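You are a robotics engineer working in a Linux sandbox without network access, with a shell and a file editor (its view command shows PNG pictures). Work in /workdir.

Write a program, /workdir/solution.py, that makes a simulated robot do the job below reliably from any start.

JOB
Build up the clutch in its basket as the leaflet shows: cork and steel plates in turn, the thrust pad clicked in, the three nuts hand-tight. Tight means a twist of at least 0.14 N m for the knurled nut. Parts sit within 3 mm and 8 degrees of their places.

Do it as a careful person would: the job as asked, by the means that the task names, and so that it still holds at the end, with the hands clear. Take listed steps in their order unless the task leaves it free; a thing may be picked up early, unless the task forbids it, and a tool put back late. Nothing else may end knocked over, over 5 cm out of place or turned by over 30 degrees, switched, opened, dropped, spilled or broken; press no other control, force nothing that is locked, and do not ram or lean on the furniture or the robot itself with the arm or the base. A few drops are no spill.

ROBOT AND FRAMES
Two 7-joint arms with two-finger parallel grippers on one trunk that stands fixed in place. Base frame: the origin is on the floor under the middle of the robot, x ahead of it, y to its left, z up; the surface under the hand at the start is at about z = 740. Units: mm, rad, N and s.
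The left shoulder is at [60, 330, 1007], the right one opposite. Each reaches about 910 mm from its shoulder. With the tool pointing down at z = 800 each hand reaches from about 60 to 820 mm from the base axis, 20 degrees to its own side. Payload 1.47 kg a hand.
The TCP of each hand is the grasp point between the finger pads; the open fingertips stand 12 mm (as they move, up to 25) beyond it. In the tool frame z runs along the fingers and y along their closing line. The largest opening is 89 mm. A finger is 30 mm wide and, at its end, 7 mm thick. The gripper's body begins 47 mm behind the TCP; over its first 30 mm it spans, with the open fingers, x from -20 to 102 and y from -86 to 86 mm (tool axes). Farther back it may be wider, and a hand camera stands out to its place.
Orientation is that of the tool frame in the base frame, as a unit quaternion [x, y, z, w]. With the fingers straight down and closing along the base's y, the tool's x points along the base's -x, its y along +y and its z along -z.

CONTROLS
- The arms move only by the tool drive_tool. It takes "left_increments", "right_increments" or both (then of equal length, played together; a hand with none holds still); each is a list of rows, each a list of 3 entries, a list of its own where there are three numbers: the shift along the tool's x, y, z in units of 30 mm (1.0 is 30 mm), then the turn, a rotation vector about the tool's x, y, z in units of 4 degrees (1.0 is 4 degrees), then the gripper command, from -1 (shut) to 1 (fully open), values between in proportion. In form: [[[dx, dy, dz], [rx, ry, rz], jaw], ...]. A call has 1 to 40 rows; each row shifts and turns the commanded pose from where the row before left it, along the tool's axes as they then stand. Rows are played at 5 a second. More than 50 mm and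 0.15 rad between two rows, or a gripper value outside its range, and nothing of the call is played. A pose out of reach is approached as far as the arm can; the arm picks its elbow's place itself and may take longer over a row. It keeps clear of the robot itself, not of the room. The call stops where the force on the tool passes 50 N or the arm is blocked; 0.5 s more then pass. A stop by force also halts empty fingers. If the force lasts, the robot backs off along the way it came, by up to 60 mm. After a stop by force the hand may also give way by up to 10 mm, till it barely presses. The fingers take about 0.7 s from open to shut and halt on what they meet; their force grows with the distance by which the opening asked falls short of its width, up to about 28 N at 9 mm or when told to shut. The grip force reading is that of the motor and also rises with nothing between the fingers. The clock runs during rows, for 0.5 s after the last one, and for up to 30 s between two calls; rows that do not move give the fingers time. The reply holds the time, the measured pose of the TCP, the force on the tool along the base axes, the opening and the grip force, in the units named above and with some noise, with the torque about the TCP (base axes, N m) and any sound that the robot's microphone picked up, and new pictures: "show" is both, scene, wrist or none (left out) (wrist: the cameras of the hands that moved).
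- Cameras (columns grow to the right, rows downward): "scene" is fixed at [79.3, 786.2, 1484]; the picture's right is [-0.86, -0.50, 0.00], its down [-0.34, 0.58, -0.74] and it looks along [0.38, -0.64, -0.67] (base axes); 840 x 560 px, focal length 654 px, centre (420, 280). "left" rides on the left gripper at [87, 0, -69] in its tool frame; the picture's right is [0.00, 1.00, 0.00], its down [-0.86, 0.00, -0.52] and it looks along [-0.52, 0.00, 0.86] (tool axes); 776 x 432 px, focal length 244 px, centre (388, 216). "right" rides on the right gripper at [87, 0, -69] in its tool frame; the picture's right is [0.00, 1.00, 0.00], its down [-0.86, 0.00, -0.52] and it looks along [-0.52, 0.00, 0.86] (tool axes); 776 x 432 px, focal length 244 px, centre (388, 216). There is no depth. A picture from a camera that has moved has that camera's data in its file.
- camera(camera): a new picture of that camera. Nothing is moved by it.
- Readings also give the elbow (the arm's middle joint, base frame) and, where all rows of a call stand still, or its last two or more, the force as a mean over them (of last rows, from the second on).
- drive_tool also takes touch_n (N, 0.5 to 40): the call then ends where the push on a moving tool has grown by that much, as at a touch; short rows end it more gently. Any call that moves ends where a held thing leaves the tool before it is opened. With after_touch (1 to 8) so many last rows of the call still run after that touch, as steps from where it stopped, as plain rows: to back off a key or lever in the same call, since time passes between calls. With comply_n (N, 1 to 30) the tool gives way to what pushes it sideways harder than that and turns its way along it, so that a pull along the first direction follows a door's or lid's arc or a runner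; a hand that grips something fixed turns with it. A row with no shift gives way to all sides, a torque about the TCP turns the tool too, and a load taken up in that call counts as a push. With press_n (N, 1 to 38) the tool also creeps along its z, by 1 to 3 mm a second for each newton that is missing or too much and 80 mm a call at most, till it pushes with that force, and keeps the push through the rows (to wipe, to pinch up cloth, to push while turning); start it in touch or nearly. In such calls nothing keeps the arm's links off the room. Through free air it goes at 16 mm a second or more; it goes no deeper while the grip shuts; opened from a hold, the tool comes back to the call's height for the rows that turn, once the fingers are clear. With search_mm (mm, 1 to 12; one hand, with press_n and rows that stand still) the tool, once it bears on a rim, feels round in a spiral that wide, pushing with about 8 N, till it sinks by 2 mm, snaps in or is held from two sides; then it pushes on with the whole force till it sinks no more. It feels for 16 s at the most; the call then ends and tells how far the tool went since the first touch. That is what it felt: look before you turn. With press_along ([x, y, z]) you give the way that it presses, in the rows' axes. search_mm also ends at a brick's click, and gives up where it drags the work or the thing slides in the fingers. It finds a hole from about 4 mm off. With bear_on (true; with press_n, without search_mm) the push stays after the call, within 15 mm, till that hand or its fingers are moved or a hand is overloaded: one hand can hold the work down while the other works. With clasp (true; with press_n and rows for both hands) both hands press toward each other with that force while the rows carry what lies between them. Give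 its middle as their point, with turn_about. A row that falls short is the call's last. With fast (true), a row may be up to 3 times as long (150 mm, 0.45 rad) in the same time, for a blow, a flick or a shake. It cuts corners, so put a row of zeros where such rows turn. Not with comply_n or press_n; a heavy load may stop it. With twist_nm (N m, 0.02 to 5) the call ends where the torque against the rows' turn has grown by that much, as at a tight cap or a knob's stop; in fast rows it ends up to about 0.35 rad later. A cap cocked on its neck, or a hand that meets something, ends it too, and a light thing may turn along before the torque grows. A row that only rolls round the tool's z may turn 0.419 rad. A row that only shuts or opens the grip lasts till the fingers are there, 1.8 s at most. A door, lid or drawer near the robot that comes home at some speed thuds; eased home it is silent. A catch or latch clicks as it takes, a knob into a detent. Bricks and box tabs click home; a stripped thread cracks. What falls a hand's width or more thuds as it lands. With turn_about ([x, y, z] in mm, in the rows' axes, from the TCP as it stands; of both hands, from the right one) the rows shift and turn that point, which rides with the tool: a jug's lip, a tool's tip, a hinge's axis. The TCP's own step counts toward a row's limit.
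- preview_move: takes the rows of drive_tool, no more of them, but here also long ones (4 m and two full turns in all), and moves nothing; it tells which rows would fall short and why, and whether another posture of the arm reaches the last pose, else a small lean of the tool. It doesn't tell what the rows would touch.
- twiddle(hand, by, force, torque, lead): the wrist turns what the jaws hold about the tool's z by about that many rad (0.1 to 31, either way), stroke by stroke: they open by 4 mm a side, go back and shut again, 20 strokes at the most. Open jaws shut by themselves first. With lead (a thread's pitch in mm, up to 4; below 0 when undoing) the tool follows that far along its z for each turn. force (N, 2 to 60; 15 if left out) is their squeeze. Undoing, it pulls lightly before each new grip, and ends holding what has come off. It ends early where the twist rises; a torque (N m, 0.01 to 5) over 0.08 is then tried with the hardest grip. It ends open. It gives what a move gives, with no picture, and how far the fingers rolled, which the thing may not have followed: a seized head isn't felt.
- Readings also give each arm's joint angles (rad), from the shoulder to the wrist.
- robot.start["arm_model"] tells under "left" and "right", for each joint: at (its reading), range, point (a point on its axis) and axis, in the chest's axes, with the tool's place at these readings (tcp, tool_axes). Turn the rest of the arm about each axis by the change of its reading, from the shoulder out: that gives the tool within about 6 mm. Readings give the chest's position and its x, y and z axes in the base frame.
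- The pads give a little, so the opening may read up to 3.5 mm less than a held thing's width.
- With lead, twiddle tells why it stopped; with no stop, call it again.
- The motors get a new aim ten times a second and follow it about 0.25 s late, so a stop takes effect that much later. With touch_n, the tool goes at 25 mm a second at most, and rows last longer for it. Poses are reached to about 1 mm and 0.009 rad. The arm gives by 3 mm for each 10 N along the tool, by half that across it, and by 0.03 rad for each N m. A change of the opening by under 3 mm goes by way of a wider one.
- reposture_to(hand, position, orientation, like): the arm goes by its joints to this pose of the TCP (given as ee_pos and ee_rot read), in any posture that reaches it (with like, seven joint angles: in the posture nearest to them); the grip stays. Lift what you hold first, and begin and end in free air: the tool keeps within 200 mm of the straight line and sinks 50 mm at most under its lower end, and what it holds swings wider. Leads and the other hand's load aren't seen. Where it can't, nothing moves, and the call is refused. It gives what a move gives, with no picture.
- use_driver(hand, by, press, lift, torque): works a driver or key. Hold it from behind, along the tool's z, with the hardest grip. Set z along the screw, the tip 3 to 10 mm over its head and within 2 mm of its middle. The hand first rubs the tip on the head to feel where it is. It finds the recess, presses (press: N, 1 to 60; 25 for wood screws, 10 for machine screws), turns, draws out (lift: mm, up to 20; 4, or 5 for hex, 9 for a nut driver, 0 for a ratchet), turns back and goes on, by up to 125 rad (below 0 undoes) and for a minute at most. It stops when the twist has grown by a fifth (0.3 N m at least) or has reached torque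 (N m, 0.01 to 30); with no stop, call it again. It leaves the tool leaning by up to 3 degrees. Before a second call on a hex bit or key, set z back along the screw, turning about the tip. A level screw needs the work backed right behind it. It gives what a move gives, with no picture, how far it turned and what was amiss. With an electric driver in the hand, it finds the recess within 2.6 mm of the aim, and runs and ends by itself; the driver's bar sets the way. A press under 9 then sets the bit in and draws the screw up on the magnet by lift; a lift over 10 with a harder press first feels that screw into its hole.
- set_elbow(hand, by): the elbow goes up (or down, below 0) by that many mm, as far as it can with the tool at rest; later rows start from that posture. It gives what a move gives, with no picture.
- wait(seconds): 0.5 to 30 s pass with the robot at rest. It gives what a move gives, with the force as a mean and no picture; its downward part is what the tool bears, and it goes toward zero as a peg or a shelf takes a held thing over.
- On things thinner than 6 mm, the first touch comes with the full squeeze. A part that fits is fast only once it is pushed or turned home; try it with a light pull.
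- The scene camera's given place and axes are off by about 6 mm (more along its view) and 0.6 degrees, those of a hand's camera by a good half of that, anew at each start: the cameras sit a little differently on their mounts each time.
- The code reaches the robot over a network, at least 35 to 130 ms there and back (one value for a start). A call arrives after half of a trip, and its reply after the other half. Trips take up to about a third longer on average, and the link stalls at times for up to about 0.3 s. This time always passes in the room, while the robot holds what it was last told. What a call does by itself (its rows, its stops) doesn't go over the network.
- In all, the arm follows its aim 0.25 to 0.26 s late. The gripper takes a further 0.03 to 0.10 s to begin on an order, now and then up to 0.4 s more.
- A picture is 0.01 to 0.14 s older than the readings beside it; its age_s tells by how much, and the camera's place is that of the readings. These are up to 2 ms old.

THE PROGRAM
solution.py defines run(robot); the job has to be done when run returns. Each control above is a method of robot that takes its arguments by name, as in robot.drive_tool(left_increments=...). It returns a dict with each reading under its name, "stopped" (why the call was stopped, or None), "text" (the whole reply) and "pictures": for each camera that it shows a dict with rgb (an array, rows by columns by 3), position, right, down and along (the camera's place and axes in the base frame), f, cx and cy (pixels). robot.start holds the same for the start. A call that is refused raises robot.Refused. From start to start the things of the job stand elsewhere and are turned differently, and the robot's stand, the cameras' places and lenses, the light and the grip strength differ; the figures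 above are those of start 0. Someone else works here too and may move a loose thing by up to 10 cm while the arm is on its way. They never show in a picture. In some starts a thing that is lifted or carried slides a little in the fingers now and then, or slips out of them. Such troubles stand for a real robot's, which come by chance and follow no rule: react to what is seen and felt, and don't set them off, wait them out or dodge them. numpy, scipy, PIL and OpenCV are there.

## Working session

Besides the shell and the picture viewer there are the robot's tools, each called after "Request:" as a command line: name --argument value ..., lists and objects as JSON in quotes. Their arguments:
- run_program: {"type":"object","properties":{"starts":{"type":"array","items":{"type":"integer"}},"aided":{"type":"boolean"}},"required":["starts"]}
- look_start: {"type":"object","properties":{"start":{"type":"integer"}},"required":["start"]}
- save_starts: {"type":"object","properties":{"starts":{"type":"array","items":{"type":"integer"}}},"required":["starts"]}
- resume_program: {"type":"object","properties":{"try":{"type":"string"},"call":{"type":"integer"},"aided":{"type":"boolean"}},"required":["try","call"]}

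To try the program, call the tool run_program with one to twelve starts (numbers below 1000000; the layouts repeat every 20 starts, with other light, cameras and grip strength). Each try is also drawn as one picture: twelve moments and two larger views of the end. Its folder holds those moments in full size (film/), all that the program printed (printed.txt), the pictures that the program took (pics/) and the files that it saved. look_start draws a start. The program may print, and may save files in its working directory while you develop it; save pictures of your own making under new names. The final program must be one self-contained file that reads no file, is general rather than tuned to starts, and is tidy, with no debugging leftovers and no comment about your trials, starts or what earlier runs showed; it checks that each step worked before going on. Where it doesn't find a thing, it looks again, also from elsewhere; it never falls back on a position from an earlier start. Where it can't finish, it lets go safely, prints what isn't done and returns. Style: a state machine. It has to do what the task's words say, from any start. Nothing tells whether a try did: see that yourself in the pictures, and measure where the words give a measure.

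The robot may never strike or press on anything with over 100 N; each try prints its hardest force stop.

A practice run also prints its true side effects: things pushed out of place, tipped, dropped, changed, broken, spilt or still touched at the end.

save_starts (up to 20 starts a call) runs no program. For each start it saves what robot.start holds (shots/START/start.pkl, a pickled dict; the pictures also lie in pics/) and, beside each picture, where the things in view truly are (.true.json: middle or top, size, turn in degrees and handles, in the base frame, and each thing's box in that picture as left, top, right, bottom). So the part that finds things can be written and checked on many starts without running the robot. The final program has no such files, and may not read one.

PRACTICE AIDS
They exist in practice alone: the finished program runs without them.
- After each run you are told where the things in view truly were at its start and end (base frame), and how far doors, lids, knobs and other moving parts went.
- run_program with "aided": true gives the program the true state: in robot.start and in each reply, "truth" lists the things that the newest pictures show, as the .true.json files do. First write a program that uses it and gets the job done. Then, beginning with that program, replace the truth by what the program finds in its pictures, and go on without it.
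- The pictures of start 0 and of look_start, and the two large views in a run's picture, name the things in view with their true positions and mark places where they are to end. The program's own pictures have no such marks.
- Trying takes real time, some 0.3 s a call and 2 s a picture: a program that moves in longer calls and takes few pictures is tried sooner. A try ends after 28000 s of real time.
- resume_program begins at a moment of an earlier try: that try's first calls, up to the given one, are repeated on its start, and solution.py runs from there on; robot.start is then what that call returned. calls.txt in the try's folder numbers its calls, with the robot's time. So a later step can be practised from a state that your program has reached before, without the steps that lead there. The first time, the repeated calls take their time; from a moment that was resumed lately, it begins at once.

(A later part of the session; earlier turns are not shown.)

```bash
cd /workdir; cat tab.txt; ls runs shots v | head -80
```

```text
== 0 [435.1, 157.9, 1034.0] [403.8, -226.1, 1064.7] [  79.3  786.2 1484. ] 243.7
    clutch basket [550.0, 70.0, 784.0] rel [0.0, 0.0] [124.0, 124.0, 64.0] -90.0 0 [752.0, 816.0] 
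    clutch hub [398.0, 70.0, 781.0] rel [-152.0, 0.0] [98.0, 98.0, 58.0] -70.0 0 [752.0, 810.0] 
    clutch spring [302.0, 162.0, 750.0] rel [-248.0, 92.0] [14.0, 14.0, 20.0] 92.0 0 [740.0, 760.0] 
    clutch spring [319.0, 208.0, 750.0] rel [-231.0, 138.0] [14.0, 14.0, 20.0] 61.0 0 [740.0, 760.0] 
    clutch spring [684.0, 306.0, 750.0] rel [134.0, 236.0] [14.0, 14.0, 20.0] -84.0 0 [740.0, 760.0] 
    cork plate [415.0, 260.0, 761.0] rel [-135.0, 190.0] [111.0, 103.0, 3.0] -60.0 0 [760.0, 763.0] 
    cork plate [415.0, 400.0, 761.0] rel [-135.0, 330.0] [111.0, 103.0, 3.0] -57.0 0 [760.0, 763.0] 
    cork plate [565.0, 260.0, 761.0] rel [15.0, 190.0] [111.0, 103.0, 3.0] -63.0 0 [760.0, 763.0] 
    cork plate [565.0, 400.0, 761.0] rel [15.0, 330.0] [111.0, 103.0, 3.0] -61.0 0 [760.0, 763.0] 
    knurled nut [668.0, -25.0, 745.0] rel [118.0, -95.0] [19.0, 19.0, 11.0] 133.0 180 [740.0, 751.0] 
    pressure plate [352.0, -258.0, 761.0] rel [-198.0, -328.0] [98.0, 98.0, 18.0] 90.0 0 [752.0, 770.0] 
    steel plate [415.0, -120.0, 761.0] rel [-135.0, -190.0] [98.0, 98.0, 2.0] -78.0 0 [760.0, 762.0] 
    steel plate [565.0, -260.0, 761.0] rel [15.0, -330.0] [98.0, 98.0, 2.0] -40.0 0 [760.0, 762.0] 
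    steel plate [565.0, -120.0, 761.0] rel [15.0, -190.0] [98.0, 98.0, 2.0] -107.0 0 [760.0, 762.0] 
    thrust pad [562.0, -18.0, 759.0] rel [12.0, -88.0] [16.0, 16.0, 15.0] -122.0 0 [752.0, 767.0] 
    thrust washer [608.0, 170.0, 762.0] rel [58.0, 100.0] [42.0, 42.0, 4.0] -90.0 0 [760.0, 764.0] 
== 1 [341.7, 191.3, 1112.9] [381.0, -90.7, 1083.3] [   1.7  926.4 1177.9] 243.7
    clutch basket [450.0, 120.0, 784.0] rel [0.0, 0.0] [124.0, 124.0, 64.0] -90.0 0 [752.0, 816.0] 
    clutch hub [245.0, 158.0, 781.0] rel [-205.0, 38.0] [98.0, 98.0, 58.0] -26.0 0 [752.0, 810.0] 
    clutch spring [205.0, 70.0, 750.0] rel [-245.0, -50.0] [14.0, 14.0, 20.0] 149.0 0 [740.0, 760.0] 
    clutch spring [205.0, 422.0, 750.0] rel [-245.0, 302.0] [14.0, 14.0, 20.0] 179.0 0 [740.0, 760.0] 
    clutch spring [347.0, 64.0, 762.0] rel [-103.0, -56.0] [14.0, 14.0, 20.0] 53.0 0 [752.0, 772.0] 
    cork plate [315.0, 310.0, 761.0] rel [-135.0, 190.0] [111.0, 103.0, 3.0] -60.0 0 [760.0, 763.0] 
    cork plate [315.0, 450.0, 761.0] rel [-135.0, 330.0] [111.0, 103.0, 3.0] -57.0 0 [760.0, 763.0] 
    cork plate [465.0, 310.0, 761.0] rel [15.0, 190.0] [111.0, 103.0, 3.0] -63.0 0 [760.0, 763.0] 
    cork plate [465.0, 450.0, 761.0] rel [15.0, 330.0] [111.0, 103.0, 3.0] -61.0 0 [760.0, 763.0] 
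    knurled nut [204.0, -28.0, 745.0] rel [-246.0, -148.0] [19.0, 19.0, 11.0] 141.0 0 [740.0, 751.0] 
    pressure plate [247.0, -271.0, 758.0] rel [-203.0, -391.0] [98.0, 98.0, 18.0] 69.0 10 [738.0, 777.0] 
    steel plate [315.0, -70.0, 761.0] rel [-135.0, -190.0] [98.0, 98.0, 2.0] -78.0 0 [760.0, 762.0] 
    steel plate [465.0, -210.0, 761.0] rel [15.0, -330.0] [98.0, 98.0, 2.0] -40.0 0 [760.0, 762.0] 
    steel plate [465.0, -70.0, 761.0] rel [15.0, -190.0] [98.0, 98.0, 2.0] -107.0 0 [760.0, 762.0] 
    thrust pad [574.0, 15.0, 747.0] rel [124.0, -105.0] [16.0, 16.0, 15.0] -129.0 180 [740.0, 755.0] 
    thrust washer [508.0, 220.0, 762.0] rel [58.0, 100.0] [42.0, 42.0, 4.0] -90.0 0 [760.0, 764.0] 
== 2 [391.4, 246.9, 1110.8] [447.1, -119.1, 1005.2] [ 177.6   14.6 1804.5] 243.7
    clutch basket [550.0, 170.0, 784.0] rel [0.0, 0.0] [124.0, 124.0, 64.0] -90.0 0 [752.0, 816.0] 
    clutch hub [355.0, 159.0, 781.0] rel [-195.0, -11.0] [98.0, 98.0, 58.0] 13.0 0 [752.0, 810.0] 
    clutch spring [309.0, 5.0, 750.0] rel [-241.0, -165.0] [14.0, 14.0, 20.0] 136.0 0 [740.0, 760.0] 
    clutch spring [310.0, 46.0, 747.0] rel [-240.0, -124.0] [14.0, 14.0, 20.0] -89.0 90 [737.0, 757.0] 
    clutch spring [439.0, 132.0, 762.0] rel [-111.0, -38.0] [14.0, 14.0, 20.0] -32.0 0 [752.0, 772.0] 
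    cork plate [415.0, 360.0, 761.0] rel [-135.0, 190.0] [111.0, 103.0, 3.0] -60.0 0 [760.0, 763.0] 
    cork plate [415.0, 500.0, 761.0] rel [-135.0, 330.0] [111.0, 103.0, 3.0] -57.0 0 [760.0, 763.0] 
    cork plate [565.0, 360.0, 761.0] rel [15.0, 190.0] [111.0, 103.0, 3.0] -63.0 0 [760.0, 763.0] 
    cork plate [565.0, 500.0, 761.0] rel [15.0, 330.0] [111.0, 103.0, 3.0] -61.0 0 [760.0, 763.0] 
    knurled nut [312.0, -129.0, 745.0] rel [-238.0, -299.0] [19.0, 19.0, 11.0] 44.0 0 [740.0, 751.0] 
    pressure plate [415.0, -202.0, 764.0] rel [-135.0, -372.0] [98.0, 98.0, 18.0] 0.0 0 [755.0, 773.0] 
    steel plate [415.0, -20.0, 761.0] rel [-135.0, -190.0] [98.0, 98.0, 2.0] -78.0 0 [760.0, 762.0] 
    steel plate [565.0, -160.0, 761.0] rel [15.0, -330.0] [98.0, 98.0, 2.0] -40.0 0 [760.0, 762.0] 
    steel plate [565.0, -20.0, 761.0] rel [15.0, -190.0] [98.0, 98.0, 2.0] -107.0 0 [760.0, 762.0] 
    thrust pad [656.0, 248.0, 747.0] rel [106.0, 78.0] [16.0, 16.0, 15.0] 60.0 0 [740.0, 755.0] 
    thrust washer [608.0, 270.0, 762.0] rel [58.0, 100.0] [42.0, 42.0, 4.0] -90.0 0 [760.0, 764.0] 
== 3 [351.5, 172.8, 1100.3] [430.7, -169.5, 1067.0] [-148.4 -395.9 1623.6] 243.7
    clutch basket [500.0, 70.0, 784.0] rel [0.0, 0.0] [124.0, 124.0, 64.0] -90.0 0 [752.0, 816.0] 
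    clutch hub [293.0, 61.0, 781.0] rel [-207.0, -9.0] [98.0, 98.0, 58.0] -108.0 0 [752.0, 810.0] 
    clutch spring [248.0, -59.0, 750.0] rel [-252.0, -129.0] [14.0, 14.0, 20.0] -81.0 0 [740.0, 760.0] 
    clutch spring [269.0, 412.0, 750.0] rel [-231.0, 342.0] [14.0, 14.0, 20.0] 115.0 0 [740.0, 760.0] 
    clutch spring [393.0, 47.0, 762.0] rel [-107.0, -23.0] [14.0, 14.0, 20.0] 113.0 0 [752.0, 772.0] 
    cork plate [365.0, 260.0, 761.0] rel [-135.0, 190.0] [111.0, 103.0, 3.0] -60.0 0 [760.0, 763.0] 
    cork plate [365.0, 400.0, 761.0] rel [-135.0, 330.0] [111.0, 103.0, 3.0] -57.0 0 [760.0, 763.0] 
    cork plate [515.0, 260.0, 761.0] rel [15.0, 190.0] [111.0, 103.0, 3.0] -63.0 0 [760.0, 763.0] 
    cork plate [515.0, 400.0, 761.0] rel [15.0, 330.0] [111.0, 103.0, 3.0] -61.0 0 [760.0, 763.0] 
    knurled nut [272.0, -327.0, 745.0] rel [-228.0, -397.0] [19.0, 19.0, 11.0] 136.0 0 [740.0, 751.0] 
    pressure plate [365.0, -260.0, 769.0] rel [-135.0, -330.0] [98.0, 98.0, 18.0] -75.0 0 [760.0, 778.0] 
    steel plate [365.0, -120.0, 761.0] rel [-135.0, -190.0] [98.0, 98.0, 2.0] -78.0 0 [760.0, 762.0] 
    steel plate [515.0, -260.0, 761.0] rel [15.0, -330.0] [98.0, 98.0, 2.0] -40.0 0 [760.0, 762.0] 
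    steel plate [515.0, -120.0, 761.0] rel [15.0, -190.0] [98.0, 98.0, 2.0] -107.0 0 [760.0, 762.0] 
    thrust pad [395.0, 80.0, 759.0] rel [-105.0, 10.0] [16.0, 16.0, 15.0] 159.0 0 [752.0, 767.0] 
    thrust washer [558.0, 170.0, 762.0] rel [58.0, 100.0] [42.0, 42.0, 4.0] -90.0 0 [760.0, 764.0] 
== 4 [428.3, 255.1, 1027.2] [382.8, -82.7, 1107.3] [  18.6   66.5 1799.9] 243.7
    clutch basket [550.0, 170.0, 784.0] rel [0.0, 0.0] [124.0, 124.0, 64.0] -90.0 0 [752.0, 816.0] 
    clutch hub [398.0, 170.0, 781.0] rel [-152.0, 0.0] [98.0, 98.0, 58.0] -70.0 0 [752.0, 810.0] 
    clutch spring [308.0, 36.0, 750.0] rel [-242.0, -134.0] [14.0, 14.0, 20.0] 15.0 0 [740.0, 760.0] 
    clutch spring [308.0, 142.0, 750.0] rel [-242.0, -28.0] [14.0, 14.0, 20.0] -163.0 0 [740.0, 760.0] 
    clutch spring [313.0, 409.0, 750.0] rel [-237.0, 239.0] [14.0, 14.0, 20.0] -25.0 0 [740.0, 760.0] 
    cork plate [415.0, 360.0, 761.0] rel [-135.0, 190.0] [111.0, 103.0, 3.0] -60.0 0 [760.0, 763.0] 
    cork plate [415.0, 500.0, 761.0] rel [-135.0, 330.0] [111.0, 103.0, 3.0] -57.0 0 [760.0, 763.0] 
    cork plate [565.0, 360.0, 761.0] rel [15.0, 190.0] [111.0, 103.0, 3.0] -63.0 0 [760.0, 763.0] 
    cork plate [565.0, 500.0, 761.0] rel [15.0, 330.0] [111.0, 103.0, 3.0] -61.0 0 [760.0, 763.0] 
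    knurled nut [663.0, 100.0, 745.0] rel [113.0, -70.0] [19.0, 19.0, 11.0] -103.0 180 [740.0, 751.0] 
    pressure plate [423.0, -200.0, 764.0] rel [-127.0, -370.0] [98.0, 98.0, 18.0] -3.0 0 [755.0, 773.0] 
    steel plate [415.0, -20.0, 761.0] rel [-135.0, -190.0] [98.0, 98.0, 2.0] -78.0 0 [760.0, 762.0] 
    steel plate [565.0, -160.0, 761.0] rel [15.0, -330.0] [98.0, 98.0, 2.0] -40.0 0 [760.0, 762.0] 
    steel plate [565.0, -20.0, 761.0] rel [15.0, -190.0] [98.0, 98.0, 2.0] -107.0 0 [760.0, 762.0] 
    thrust pad [654.0, 22.0, 747.0] rel [104.0, -148.0] [16.0, 16.0, 15.0] 17.0 0 [740.0, 755.0] 
    thrust washer [608.0, 270.0, 762.0] rel [58.0, 100.0] [42.0, 42.0, 4.0] -90.0 0 [760.0, 764.0] 
== 5 [447.0, 119.3, 1020.5] [344.0, -187.4, 1108.7] [ 194.7  732.9 1550.5] 243.7
    clutch basket [550.0, 70.0, 784.0] rel [0.0, 0.0] [124.0, 124.0, 64.0] -90.0 0 [752.0, 816.0] 
    clutch hub [398.0, 70.0, 781.0] rel [-152.0, 0.0] [98.0, 98.0, 58.0] -70.0 0 [752.0, 810.0] 
    clutch spring [305.0, 187.0, 750.0] rel [-245.0, 117.0] [14.0, 14.0, 20.0] 117.0 0 [740.0, 760.0] 
    clutch spring [307.0, 304.0, 750.0] rel [-243.0, 234.0] [14.0, 14.0, 20.0] -134.0 0 [740.0, 760.0] 
    clutch spring [576.0, -27.0, 762.0] rel [26.0, -97.0] [14.0, 14.0, 20.0] 156.0 0 [752.0, 772.0] 
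    cork plate [415.0, 260.0, 761.0] rel [-135.0, 190.0] [111.0, 103.0, 3.0] -60.0 0 [760.0, 763.0] 
    cork plate [415.0, 400.0, 761.0] rel [-135.0, 330.0] [111.0, 103.0, 3.0] -57.0 0 [760.0, 763.0] 
    cork plate [565.0, 260.0, 761.0] rel [15.0, 190.0] [111.0, 103.0, 3.0] -63.0 0 [760.0, 763.0] 
    cork plate [565.0, 400.0, 761.0] rel [15.0, 330.0] [111.0, 103.0, 3.0] -61.0 0 [760.0, 763.0] 
    knurled nut [393.0, -37.0, 757.0] rel [-157.0, -107.0] [19.0, 19.0, 11.0] 72.0 0 [752.0, 763.0] 
    pressure plate [415.0, -260.0, 769.0] rel [-135.0, -330.0] [98.0, 98.0, 18.0] -75.0 0 [760.0, 778.0] 
    steel plate [415.0, -120.0, 761.0] rel [-135.0, -190.0] [98.0, 98.0, 2.0] -78.0 0 [760.0, 762.0] 
    steel plate [565.0, -260.0, 761.0] rel [15.0, -330.0] [98.0, 98.0, 2.0] -40.0 0 [760.0, 762.0] 
    steel plate [565.0, -120.0, 761.0] rel [15.0, -190.0] [98.0, 98.0, 2.0] -107.0 0 [760.0, 762.0] 
    thrust pad [641.0, 17.0, 759.0] rel [91.0, -53.0] [16.0, 16.0, 15.0] -83.0 0 [752.0, 767.0] 
    thrust washer [608.0, 170.0, 762.0] rel [58.0, 100.0] [42.0, 42.0, 4.0] -90.0 0 [760.0, 764.0] 
== 6 [406.9, 220.6, 1066.5] [451.0, -103.3, 1016.2] [  93.2  913.4 1416.9] 243.7
    clutch basket [500.0, 120.0, 784.0] rel [0.0, 0.0] [124.0, 124.0, 64.0] -90.0 0 [752.0, 816.0] 
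    clutch hub [348.0, 120.0, 781.0] rel [-152.0, 0.0] [98.0, 98.0, 58.0] -70.0 0 [752.0, 810.0] 
    clutch spring [256.0, 232.0, 750.0] rel [-244.0, 112.0] [14.0, 14.0, 20.0] -98.0 0 [740.0, 760.0] 
    clutch spring [436.0, 14.0, 762.0] rel [-64.0, -106.0] [14.0, 14.0, 20.0] -14.0 0 [752.0, 772.0] 
    clutch spring [458.0, 210.0, 762.0] rel [-42.0, 90.0] [14.0, 14.0, 20.0] 177.0 0 [752.0, 772.0] 
    cork plate [365.0, 310.0, 761.0] rel [-135.0, 190.0] [111.0, 103.0, 3.0] -60.0 0 [760.0, 763.0] 
    cork plate [365.0, 450.0, 761.0] rel [-135.0, 330.0] [111.0, 103.0, 3.0] -57.0 0 [760.0, 763.0] 
    cork plate [515.0, 310.0, 761.0] rel [15.0, 190.0] [111.0, 103.0, 3.0] -63.0 0 [760.0, 763.0] 
    cork plate [515.0, 450.0, 761.0] rel [15.0, 330.0] [111.0, 103.0, 3.0] -61.0 0 [760.0, 763.0] 
    knurled nut [254.0, 54.0, 745.0] rel [-246.0, -66.0] [19.0, 19.0, 11.0] -45.0 0 [740.0, 751.0] 
    pressure plate [365.0, -210.0, 769.0] rel [-135.0, -330.0] [98.0, 98.0, 18.0] -75.0 0 [760.0, 778.0] 
    steel plate [365.0, -70.0, 761.0] rel [-135.0, -190.0] [98.0, 98.0, 2.0] -78.0 0 [760.0, 762.0] 
    steel plate [515.0, -210.0, 761.0] rel [15.0, -330.0] [98.0, 98.0, 2.0] -40.0 0 [760.0, 762.0] 
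    steel plate [515.0, -70.0, 761.0] rel [15.0, -190.0] [98.0, 98.0, 2.0] -107.0 0 [760.0, 762.0] 
    thrust pad [608.0, 52.0, 747.0] rel [108.0, -68.0] [16.0, 16.0, 15.0] -172.0 0 [740.0, 755.0] 
    thrust washer [558.0, 220.0, 762.0] rel [58.0, 100.0] [42.0, 42.0, 4.0] -90.0 0 [760.0, 764.0] 
== 7 [382.6, 83.4, 1090.9] [342.8, -189.2, 1110.8] [ -30.6  713.7 1450.6] 243.7
    clutch basket [500.0, 70.0, 784.0] rel [0.0, 0.0] [124.0, 124.0, 64.0] -90.0 0 [752.0, 816.0] 
    clutch hub [327.0, 44.0, 781.0] rel [-173.0, -26.0] [98.0, 98.0, 58.0] 169.0 0 [752.0, 810.0] 
    clutch spring [445.0, 157.0, 762.0] rel [-55.0, 87.0] [14.0, 14.0, 20.0] 171.0 0 [752.0, 772.0] 
    clutch spring [489.0, 162.0, 762.0] rel [-11.0, 92.0] [14.0, 14.0, 20.0] -152.0 0 [752.0, 772.0] 
    clutch spring [603.0, 12.0, 750.0] rel [103.0, -58.0] [14.0, 14.0, 20.0] 22.0 0 [740.0, 760.0] 
    cork plate [365.0, 260.0, 761.0] rel [-135.0, 190.0] [111.0, 103.0, 3.0] -60.0 0 [760.0, 763.0] 
    cork plate [365.0, 400.0, 761.0] rel [-135.0, 330.0] [111.0, 103.0, 3.0] -57.0 0 [760.0, 763.0] 
    cork plate [515.0, 260.0, 761.0] rel [15.0, 190.0] [111.0, 103.0, 3.0] -63.0 0 [760.0, 763.0] 
    cork plate [515.0, 400.0, 761.0] rel [15.0, 330.0] [111.0, 103.0, 3.0] -61.0 0 [760.0, 763.0] 
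    knurled nut [265.0, -74.0, 750.0] rel [-235.0, -144.0] [19.0, 19.0, 11.0] -82.0 90 [736.0, 763.0] 
    pressure plate [370.0, -279.0, 763.0] rel [-130.0, -349.0] [98.0, 98.0, 18.0] 96.0 2 [752.0, 774.0] 
    steel plate [365.0, -120.0, 761.0] rel [-135.0, -190.0] [98.0, 98.0, 2.0] -78.0 0 [760.0, 762.0] 
    steel plate [515.0, -260.0, 761.0] rel [15.0, -330.0] [98.0, 98.0, 2.0] -40.0 0 [760.0, 762.0] 
    steel plate [515.0, -120.0, 761.0] rel [15.0, -190.0] [98.0, 98.0, 2.0] -107.0 0 [760.0, 762.0] 
    thrust pad [632.0, -127.0, 751.0] rel [132.0, -197.0] [16.0, 16.0, 15.0] -170.0 136 [739.0, 763.0] 
    thrust washer [558.0, 170.0, 762.0] rel [58.0, 100.0] [42.0, 42.0, 4.0] -90.0 0 [760.0, 764.0] 
== 8 [446.9, 120.3, 1005.8] [402.3, -228.7, 1060.2] [  92.6  751.6 1418.2] 243.7
    clutch basket [617.0, 41.0, 784.0] rel [0.0, 0.0] [124.0, 124.0, 64.0] 105.0 0 [752.0, 816.0] 
    clutch hub [395.0, 31.0, 781.0] rel [-222.0, -10.0] [98.0, 98.0, 58.0] -108.0 0 [752.0, 810.0] 
    clutch spring [366.0, 331.0, 750.0] rel [-251.0, 290.0] [14.0, 14.0, 20.0] -178.0 0 [740.0, 760.0] 
    clutch spring [416.0, 132.0, 762.0] rel [-201.0, 91.0] [14.0, 14.0, 20.0] 136.0 0 [752.0, 772.0] 
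    clutch spring [508.0, 47.0, 762.0] rel [-109.0, 6.0] [14.0, 14.0, 20.0] -70.0 0 [752.0, 772.0] 
    cork plate [465.0, 260.0, 761.0] rel [-152.0, 219.0] [111.0, 103.0, 3.0] -60.0 0 [760.0, 763.0] 
    cork plate [465.0, 400.0, 761.0] rel [-152.0, 359.0] [111.0, 103.0, 3.0] -57.0 0 [760.0, 763.0] 
    cork plate [615.0, 260.0, 761.0] rel [-2.0, 219.0] [111.0, 103.0, 3.0] -63.0 0 [760.0, 763.0] 
    cork plate [615.0, 400.0, 761.0] rel [-2.0, 359.0] [111.0, 103.0, 3.0] -61.0 0 [760.0, 763.0] 
    knurled nut [704.0, -77.0, 751.0] rel [87.0, -118.0] [19.0, 19.0, 11.0] -80.0 49 [738.0, 763.0] 
    pressure plate [461.0, -285.0, 763.0] rel [-156.0, -326.0] [98.0, 98.0, 18.0] 17.0 3 [751.0, 775.0] 
    steel plate [465.0, -120.0, 761.0] rel [-152.0, -161.0] [98.0, 98.0, 2.0] -78.0 0 [760.0, 762.0] 
    steel plate [615.0, -260.0, 761.0] rel [-2.0, -301.0] [98.0, 98.0, 2.0] -40.0 0 [760.0, 762.0] 
    steel plate [615.0, -120.0, 761.0] rel [-2.0, -161.0] [98.0, 98.0, 2.0] -107.0 0 [760.0, 762.0] 
< truncated lines 152-194 >
...763.0] 
    cork plate [315.0, 450.0, 761.0] rel [-135.0, 330.0] [111.0, 103.0, 3.0] -57.0 0 [760.0, 763.0] 
    cork plate [465.0, 310.0, 761.0] rel [15.0, 190.0] [111.0, 103.0, 3.0] -63.0 0 [760.0, 763.0] 
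    cork plate [465.0, 450.0, 761.0] rel [15.0, 330.0] [111.0, 103.0, 3.0] -61.0 0 [760.0, 763.0] 
    knurled nut [344.0, 174.0, 757.0] rel [-106.0, 54.0] [19.0, 19.0, 11.0] 151.0 0 [752.0, 763.0] 
    pressure plate [271.0, -297.0, 757.0] rel [-179.0, -417.0] [98.0, 98.0, 18.0] -122.0 10 [737.0, 778.0] 
    steel plate [315.0, -70.0, 761.0] rel [-135.0, -190.0] [98.0, 98.0, 2.0] -78.0 0 [760.0, 762.0] 
    steel plate [465.0, -210.0, 761.0] rel [15.0, -330.0] [98.0, 98.0, 2.0] -40.0 0 [760.0, 762.0] 
    steel plate [465.0, -70.0, 761.0] rel [15.0, -190.0] [98.0, 98.0, 2.0] -107.0 0 [760.0, 762.0] 
    thrust pad [579.0, -117.0, 747.0] rel [129.0, -237.0] [16.0, 16.0, 15.0] 179.0 0 [740.0, 755.0] 
    thrust washer [508.0, 220.0, 762.0] rel [58.0, 100.0] [42.0, 42.0, 4.0] -90.0 0 [760.0, 764.0] 
== 12 [374.0, 115.7, 1081.2] [410.9, -213.1, 1074.7] [  -4.5  769.9 1408.3] 243.7
    clutch basket [602.0, 123.0, 784.0] rel [0.0, 0.0] [124.0, 124.0, 64.0] -90.0 0 [752.0, 816.0] 
    clutch hub [451.0, 122.0, 781.0] rel [-151.0, -1.0] [98.0, 98.0, 58.0] -70.0 0 [752.0, 810.0] 
    clutch spring [351.0, 203.0, 750.0] rel [-251.0, 80.0] [14.0, 14.0, 20.0] 65.0 0 [740.0, 760.0] 
    clutch spring [362.0, 83.0, 750.0] rel [-240.0, -40.0] [14.0, 14.0, 20.0] -74.0 0 [740.0, 760.0] 
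    clutch spring [553.0, 36.0, 762.0] rel [-49.0, -87.0] [14.0, 14.0, 20.0] 9.0 0 [752.0, 772.0] 
    cork plate [466.0, 452.0, 761.0] rel [-136.0, 329.0] [111.0, 103.0, 3.0] -57.0 0 [760.0, 763.0] 
    cork plate [467.0, 312.0, 761.0] rel [-135.0, 189.0] [111.0, 103.0, 3.0] -60.0 0 [760.0, 763.0] 
    cork plate [616.0, 453.0, 761.0] rel [14.0, 330.0] [111.0, 103.0, 3.0] -61.0 0 [760.0, 763.0] 
    cork plate [617.0, 313.0, 761.0] rel [15.0, 190.0] [111.0, 103.0, 3.0] -63.0 0 [760.0, 763.0] 
    knurled nut [439.0, -151.0, 757.0] rel [-163.0, -274.0] [19.0, 19.0, 11.0] 144.0 0 [752.0, 763.0] 
    pressure plate [468.0, -313.0, 755.0] rel [-134.0, -436.0] [98.0, 98.0, 18.0] 74.0 8 [738.0, 773.0] 
    steel plate [468.0, -68.0, 761.0] rel [-134.0, -191.0] [98.0, 98.0, 2.0] -78.0 0 [760.0, 762.0] 
    steel plate [618.0, -67.0, 761.0] rel [16.0, -190.0] [98.0, 98.0, 2.0] -107.0 0 [760.0, 762.0] 
    steel plate [619.0, -207.0, 761.0] rel [17.0, -330.0] [98.0, 98.0, 2.0] -40.0 0 [760.0, 762.0] 
    thrust pad [379.0, -52.0, 747.0] rel [-223.0, -175.0] [16.0, 16.0, 15.0] 94.0 0 [740.0, 755.0] 
    thrust washer [660.0, 223.0, 762.0] rel [58.0, 100.0] [42.0, 42.0, 4.0] -90.0 0 [760.0, 764.0] 
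== 13 [385.1, 71.3, 1088.2] [438.8, -304.2, 1038.9] [ 153.1  806.8 1449.3] 243.7
    clutch basket [500.0, 70.0, 784.0] rel [0.0, 0.0] [124.0, 124.0, 64.0] -90.0 0 [752.0, 816.0] 
    clutch hub [348.0, 70.0, 781.0] rel [-152.0, 0.0] [98.0, 98.0, 58.0] -70.0 0 [752.0, 810.0] 
    clutch spring [255.0, 88.0, 750.0] rel [-245.0, 18.0] [14.0, 14.0, 20.0] -174.0 0 [740.0, 760.0] 
    clutch spring [265.0, 207.0, 750.0] rel [-235.0, 137.0] [14.0, 14.0, 20.0] -152.0 0 [740.0, 760.0] 
    clutch spring [403.0, -40.0, 762.0] rel [-97.0, -110.0] [14.0, 14.0, 20.0] 2.0 0 [752.0, 772.0] 
    cork plate [365.0, 260.0, 761.0] rel [-135.0, 190.0] [111.0, 103.0, 3.0] -60.0 0 [760.0, 763.0] 
    cork plate [365.0, 400.0, 761.0] rel [-135.0, 330.0] [111.0, 103.0, 3.0] -57.0 0 [760.0, 763.0] 
    cork plate [515.0, 260.0, 761.0] rel [15.0, 190.0] [111.0, 103.0, 3.0] -63.0 0 [760.0, 763.0] 
    cork plate [515.0, 400.0, 761.0] rel [15.0, 330.0] [111.0, 103.0, 3.0] -61.0 0 [760.0, 763.0] 
    knurled nut [273.0, -217.0, 745.0] rel [-227.0, -287.0] [19.0, 19.0, 11.0] 76.0 0 [740.0, 751.0] 
    pressure plate [365.0, -260.0, 769.0] rel [-135.0, -330.0] [98.0, 98.0, 18.0] -75.0 0 [760.0, 778.0] 
    steel plate [365.0, -120.0, 761.0] rel [-135.0, -190.0] [98.0, 98.0, 2.0] -78.0 0 [760.0, 762.0] 
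    steel plate [515.0, -260.0, 761.0] rel [15.0, -330.0] [98.0, 98.0, 2.0] -40.0 0 [760.0, 762.0] 
    steel plate [515.0, -120.0, 761.0] rel [15.0, -190.0] [98.0, 98.0, 2.0] -107.0 0 [760.0, 762.0] 
    thrust pad [260.0, -142.0, 747.0] rel [-240.0, -212.0] [16.0, 16.0, 15.0] -100.0 0 [740.0, 755.0] 
    thrust washer [558.0, 170.0, 762.0] rel [58.0, 100.0] [42.0, 42.0, 4.0] -90.0 0 [760.0, 764.0] 
== 14 [424.8, 183.7, 1031.0] [435.5, -157.6, 1055.1] [ 114.5  832.7 1407.2] 243.7
    clutch basket [500.0, 120.0, 784.0] rel [0.0, 0.0] [124.0, 124.0, 64.0] -90.0 0 [752.0, 816.0] 
    clutch hub [341.0, 142.0, 781.0] rel [-159.0, 22.0] [98.0, 98.0, 58.0] 1.0 0 [752.0, 810.0] 
    clutch spring [250.0, 50.0, 750.0] rel [-250.0, -70.0] [14.0, 14.0, 20.0] -3.0 0 [740.0, 760.0] 
    clutch spring [439.0, 26.0, 762.0] rel [-61.0, -94.0] [14.0, 14.0, 20.0] 162.0 0 [752.0, 772.0] 
    clutch spring [606.0, 33.0, 750.0] rel [106.0, -87.0] [14.0, 14.0, 20.0] 147.0 0 [740.0, 760.0] 
    cork plate [365.0, 310.0, 761.0] rel [-135.0, 190.0] [111.0, 103.0, 3.0] -60.0 0 [760.0, 763.0] 
    cork plate [365.0, 450.0, 761.0] rel [-135.0, 330.0] [111.0, 103.0, 3.0] -57.0 0 [760.0, 763.0] 
    cork plate [515.0, 310.0, 761.0] rel [15.0, 190.0] [111.0, 103.0, 3.0] -63.0 0 [760.0, 763.0] 
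    cork plate [515.0, 450.0, 761.0] rel [15.0, 330.0] [111.0, 103.0, 3.0] -61.0 0 [760.0, 763.0] 
    knurled nut [287.0, 33.0, 757.0] rel [-213.0, -87.0] [19.0, 19.0, 11.0] 28.0 0 [752.0, 763.0] 
    pressure plate [360.0, -270.0, 762.0] rel [-140.0, -390.0] [98.0, 98.0, 18.0] 144.0 8 [743.0, 780.0] 
    steel plate [365.0, -70.0, 761.0] rel [-135.0, -190.0] [98.0, 98.0, 2.0] -78.0 0 [760.0, 762.0] 
    steel plate [515.0, -210.0, 761.0] rel [15.0, -330.0] [98.0, 98.0, 2.0] -40.0 0 [760.0, 762.0] 
    steel plate [515.0, -70.0, 761.0] rel [15.0, -190.0] [98.0, 98.0, 2.0] -107.0 0 [760.0, 762.0] 
    thrust pad [617.0, -171.0, 747.0] rel [117.0, -291.0] [16.0, 16.0, 15.0] -56.0 0 [740.0, 755.0] 
    thrust washer [558.0, 220.0, 762.0] rel [58.0, 100.0] [42.0, 42.0, 4.0] -90.0 0 [760.0, 764.0] 
== 15 [447.1, 119.4, 1015.1] [395.3, -240.8, 1092.5] [-101.4  -26.4 1791.2] 243.7
    clutch basket [458.0, 75.0, 784.0] rel [0.0, 0.0] [124.0, 124.0, 64.0] -90.0 0 [752.0, 816.0] 
    clutch hub [306.0, 75.0, 781.0] rel [-152.0, 0.0] [98.0, 98.0, 58.0] -70.0 0 [752.0, 810.0] 
    clutch spring [223.0, -3.0, 747.0] rel [-235.0, -78.0] [14.0, 14.0, 20.0] -110.0 90 [738.0, 755.0] 
    cork plate [323.0, 265.0, 761.0] rel [-135.0, 190.0] [111.0, 103.0, 3.0] -60.0 0 [760.0, 763.0] 
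    cork plate [324.0, 405.0, 761.0] rel [-134.0, 330.0] [111.0, 103.0, 3.0] -57.0 0 [760.0, 763.0] 
    cork plate [473.0, 265.0, 761.0] rel [15.0, 190.0] [111.0, 103.0, 3.0] -63.0 0 [760.0, 763.0] 
    cork plate [474.0, 405.0, 761.0] rel [16.0, 330.0] [111.0, 103.0, 3.0] -61.0 0 [760.0, 763.0] 
    knurled nut [234.0, -80.0, 751.0] rel [-224.0, -155.0] [19.0, 19.0, 11.0] -161.0 51 [738.0, 763.0] 
    knurled nut [256.0, -221.0, 757.0] rel [-202.0, -296.0] [19.0, 19.0, 11.0] 54.0 0 [752.0, 763.0] 
    knurled nut [270.0, -17.0, 757.0] rel [-188.0, -92.0] [19.0, 19.0, 11.0] -90.0 0 [752.0, 763.0] 
    pressure plate [261.0, -333.0, 757.0] rel [-197.0, -408.0] [98.0, 98.0, 18.0] 138.0 10 [737.0, 777.0] 
    steel plate [323.0, -115.0, 761.0] rel [-135.0, -190.0] [98.0, 98.0, 2.0] -78.0 0 [760.0, 762.0] 
    steel plate [473.0, -255.0, 761.0] rel [15.0, -330.0] [98.0, 98.0, 2.0] -40.0 0 [760.0, 762.0] 
    steel plate [473.0, -115.0, 761.0] rel [15.0, -190.0] [98.0, 98.0, 2.0] -107.0 0 [760.0, 762.0] 
    thrust pad [428.0, 158.0, 759.0] rel [-30.0, 83.0] [16.0, 16.0, 15.0] -2.0 0 [752.0, 767.0] 
    thrust washer [516.0, 175.0, 762.0] rel [58.0, 100.0] [42.0, 42.0, 4.0] -90.0 0 [760.0, 764.0] 
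== 16 [411.3, 355.6, 1054.3] [448.3, -115.0, 1037.5] [  33.3  298.1 1783.2] 243.7
    clutch basket [450.0, 170.0, 784.0] rel [0.0, 0.0] [124.0, 124.0, 64.0] -90.0 0 [752.0, 816.0] 
    clutch hub [298.0, 170.0, 781.0] rel [-152.0, 0.0] [98.0, 98.0, 58.0] -70.0 0 [752.0, 810.0] 
    clutch spring [205.0, 143.0, 750.0] rel [-245.0, -27.0] [14.0, 14.0, 20.0] 180.0 0 [740.0, 760.0] 
    clutch spring [216.0, 340.0, 750.0] rel [-234.0, 170.0] [14.0, 14.0, 20.0] 30.0 0 [740.0, 760.0] 
    clutch spring [574.0, 403.0, 750.0] rel [124.0, 233.0] [14.0, 14.0, 20.0] -117.0 0 [740.0, 760.0] 
    cork plate [315.0, 360.0, 761.0] rel [-135.0, 190.0] [111.0, 103.0, 3.0] -60.0 0 [760.0, 763.0] 
    cork plate [315.0, 500.0, 761.0] rel [-135.0, 330.0] [111.0, 103.0, 3.0] -57.0 0 [760.0, 763.0] 
    cork plate [465.0, 360.0, 761.0] rel [15.0, 190.0] [111.0, 103.0, 3.0] -63.0 0 [760.0, 763.0] 
    cork plate [465.0, 500.0, 761.0] rel [15.0, 330.0] [111.0, 103.0, 3.0] -61.0 0 [760.0, 763.0] 
    knurled nut [220.0, -115.0, 745.0] rel [-230.0, -285.0] [19.0, 19.0, 11.0] -116.0 0 [740.0, 751.0] 
    pressure plate [246.0, -214.0, 758.0] rel [-204.0, -384.0] [98.0, 98.0, 18.0] 67.0 9 [739.0, 778.0] 
    steel plate [315.0, -20.0, 761.0] rel [-135.0, -190.0] [98.0, 98.0, 2.0] -78.0 0 [760.0, 762.0] 
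    steel plate [465.0, -160.0, 761.0] rel [15.0, -330.0] [98.0, 98.0, 2.0] -40.0 0 [760.0, 762.0] 
    steel plate [465.0, -20.0, 761.0] rel [15.0, -190.0] [98.0, 98.0, 2.0] -107.0 0 [760.0, 762.0] 
    thrust pad [526.0, 76.0, 759.0] rel [76.0, -94.0] [16.0, 16.0, 15.0] 9.0 0 [752.0, 767.0] 
    thrust washer [508.0, 270.0, 762.0] rel [58.0, 100.0] [42.0, 42.0, 4.0] -90.0 0 [760.0, 764.0] 
== 17 [425.1, 182.7, 1012.0] [469.3, -260.1, 1015.6] [ 243.5  753.8 1517.6] 243.7
    clutch basket [550.0, 70.0, 784.0] rel [0.0, 0.0] [124.0, 124.0, 64.0] -90.0 0 [752.0, 816.0] 
    clutch hub [398.0, 70.0, 781.0] rel [-152.0, 0.0] [98.0, 98.0, 58.0] -70.0 0 [752.0, 810.0] 
    clutch spring [310.0, 155.0, 750.0] rel [-240.0, 85.0] [14.0, 14.0, 20.0] -116.0 0 [740.0, 760.0] 
    clutch spring [319.0, 344.0, 750.0] rel [-231.0, 274.0] [14.0, 14.0, 20.0] 49.0 0 [740.0, 760.0] 
    clutch spring [660.0, 147.0, 750.0] rel [110.0, 77.0] [14.0, 14.0, 20.0] 52.0 0 [740.0, 760.0] 
    cork plate [415.0, 260.0, 761.0] rel [-135.0, 190.0] [111.0, 103.0, 3.0] -60.0 0 [760.0, 763.0] 
    cork plate [415.0, 400.0, 761.0] rel [-135.0, 330.0] [111.0, 103.0, 3.0] -57.0 0 [760.0, 763.0] 
    cork plate [565.0, 260.0, 761.0] rel [15.0, 190.0] [111.0, 103.0, 3.0] -63.0 0 [760.0, 763.0] 
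    cork plate [565.0, 400.0, 761.0] rel [15.0, 330.0] [111.0, 103.0, 3.0] -61.0 0 [760.0, 763.0] 
    knurled nut [322.0, -122.0, 745.0] rel [-228.0, -192.0] [19.0, 19.0, 11.0] 25.0 0 [740.0, 751.0] 
    pressure plate [339.0, -316.0, 757.0] rel [-211.0, -386.0] [98.0, 98.0, 18.0] -54.0 10 [739.0, 776.0] 
    steel plate [415.0, -120.0, 761.0] rel [-135.0, -190.0] [98.0, 98.0, 2.0] -78.0 0 [760.0, 762.0] 
    steel plate [565.0, -260.0, 761.0] rel [15.0, -330.0] [98.0, 98.0, 2.0] -40.0 0 [760.0, 762.0] 
    steel plate [565.0, -120.0, 761.0] rel [15.0, -190.0] [98.0, 98.0, 2.0] -107.0 0 [760.0, 762.0] 
    thrust pad [325.0, -23.0, 747.0] rel [-225.0, -93.0] [16.0, 16.0, 15.0] -73.0 0 [740.0, 755.0] 
    thrust washer [608.0, 170.0, 762.0] rel [58.0, 100.0] [42.0, 42.0, 4.0] -90.0 0 [760.0, 764.0] 
== 18 [414.8, 205.6, 1083.2] [376.2, -108.6, 1089.4] [  65.1  -78.7 1768.4] 243.7
    clutch basket [500.0, 120.0, 784.0] rel [0.0, 0.0] [124.0, 124.0, 64.0] -90.0 0 [752.0, 816.0] 
    clutch hub [297.0, 123.0, 781.0] rel [-203.0, 3.0] [98.0, 98.0, 58.0] 121.0 0 [752.0, 810.0] 
    clutch spring [358.0, 212.0, 762.0] rel [-142.0, 92.0] [14.0, 14.0, 20.0] -90.0 0 [752.0, 772.0] 
    clutch spring [503.0, 20.0, 762.0] rel [3.0, -100.0] [14.0, 14.0, 20.0] 109.0 0 [752.0, 772.0] 
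    clutch spring [611.0, 395.0, 750.0] rel [111.0, 275.0] [14.0, 14.0, 20.0] 124.0 0 [740.0, 760.0] 
    cork plate [365.0, 310.0, 761.0] rel [-135.0, 190.0] [111.0, 103.0, 3.0] -60.0 0 [760.0, 763.0] 
    cork plate [365.0, 450.0, 761.0] rel [-135.0, 330.0] [111.0, 103.0, 3.0] -57.0 0 [760.0, 763.0] 
    cork plate [515.0, 310.0, 761.0] rel [15.0, 190.0] [111.0, 103.0, 3.0] -63.0 0 [760.0, 763.0] 
    cork plate [515.0, 450.0, 761.0] rel [15.0, 330.0] [111.0, 103.0, 3.0] -61.0 0 [760.0, 763.0] 
    knurled nut [252.0, 20.0, 745.0] rel [-248.0, -100.0] [19.0, 19.0, 11.0] -21.0 0 [740.0, 751.0] 
    pressure plate [300.0, -266.0, 759.0] rel [-200.0, -386.0] [98.0, 98.0, 18.0] 100.0 9 [738.0, 779.0] 
    steel plate [365.0, -70.0, 761.0] rel [-135.0, -190.0] [98.0, 98.0, 2.0] -78.0 0 [760.0, 762.0] 
    steel plate [515.0, -210.0, 761.0] rel [15.0, -330.0] [98.0, 98.0, 2.0] -40.0 0 [760.0, 762.0] 
    steel plate [515.0, -70.0, 761.0] rel [15.0, -190.0] [98.0, 98.0, 2.0] -107.0 0 [760.0, 762.0] 
    thrust pad [606.0, 157.0, 747.0] rel [106.0, 37.0] [16.0, 16.0, 15.0] 62.0 0 [740.0, 755.0] 
    thrust washer [558.0, 220.0, 762.0] rel [58.0, 100.0] [42.0, 42.0, 4.0] -90.0 0 [760.0, 764.0] 
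== 19 [425.5, 181.9, 1033.3] [426.3, -180.1, 1061.2] [ -35.5  843.5 1229.3] 243.7
    clutch basket [500.0, 70.0, 784.0] rel [0.0, 0.0] [124.0, 124.0, 64.0] -90.0 0 [752.0, 816.0] 
    clutch hub [348.0, 70.0, 781.0] rel [-152.0, 0.0] [98.0, 98.0, 58.0] -70.0 0 [752.0, 810.0] 
    clutch spring [248.0, 50.0, 750.0] rel [-252.0, -20.0] [14.0, 14.0, 20.0] 179.0 0 [740.0, 760.0] 
    clutch spring [377.0, 160.0, 762.0] rel [-123.0, 90.0] [14.0, 14.0, 20.0] -112.0 0 [752.0, 772.0] 
    clutch spring [590.0, 113.0, 762.0] rel [90.0, 43.0] [14.0, 14.0, 20.0] 14.0 0 [752.0, 772.0] 
    cork plate [365.0, 260.0, 761.0] rel [-135.0, 190.0] [111.0, 103.0, 3.0] -60.0 0 [760.0, 763.0] 
    cork plate [365.0, 400.0, 761.0] rel [-135.0, 330.0] [111.0, 103.0, 3.0] -57.0 0 [760.0, 763.0] 
    cork plate [515.0, 260.0, 761.0] rel [15.0, 190.0] [111.0, 103.0, 3.0] -63.0 0 [760.0, 763.0] 
    cork plate [515.0, 400.0, 761.0] rel [15.0, 330.0] [111.0, 103.0, 3.0] -61.0 0 [760.0, 763.0] 
    knurled nut [272.0, -29.0, 745.0] rel [-228.0, -99.0] [19.0, 19.0, 11.0] -54.0 0 [740.0, 751.0] 
    pressure plate [359.0, -359.0, 756.0] rel [-141.0, -429.0] [98.0, 98.0, 18.0] -120.0 8 [737.0, 775.0] 
    steel plate [365.0, -120.0, 761.0] rel [-135.0, -190.0] [98.0, 98.0, 2.0] -78.0 0 [760.0, 762.0] 
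    steel plate [515.0, -260.0, 761.0] rel [15.0, -330.0] [98.0, 98.0, 2.0] -40.0 0 [760.0, 762.0] 
    steel plate [515.0, -120.0, 761.0] rel [15.0, -190.0] [98.0, 98.0, 2.0] -107.0 0 [760.0, 762.0] 
    thrust pad [461.0, -19.0, 759.0] rel [-39.0, -89.0] [16.0, 16.0, 15.0] 140.0 0 [752.0, 767.0] 
    thrust washer [558.0, 170.0, 762.0] rel [58.0, 100.0] [42.0, 42.0, 4.0] -90.0 0 [760.0, 764.0] 
runs:
002_start1
003_start0
004_start0
006_start0
007_start0
008_start0
009_start0
010_start0
011_start20
011_start21
012_start27
012_start35

shots:
0
1
10
11
12
13
14
15
16
17
18
19
2
20
21
27
3
30
35
4
48
5
6
7
8
9

v:
a.png
b.png
c.png
scenes.png
```

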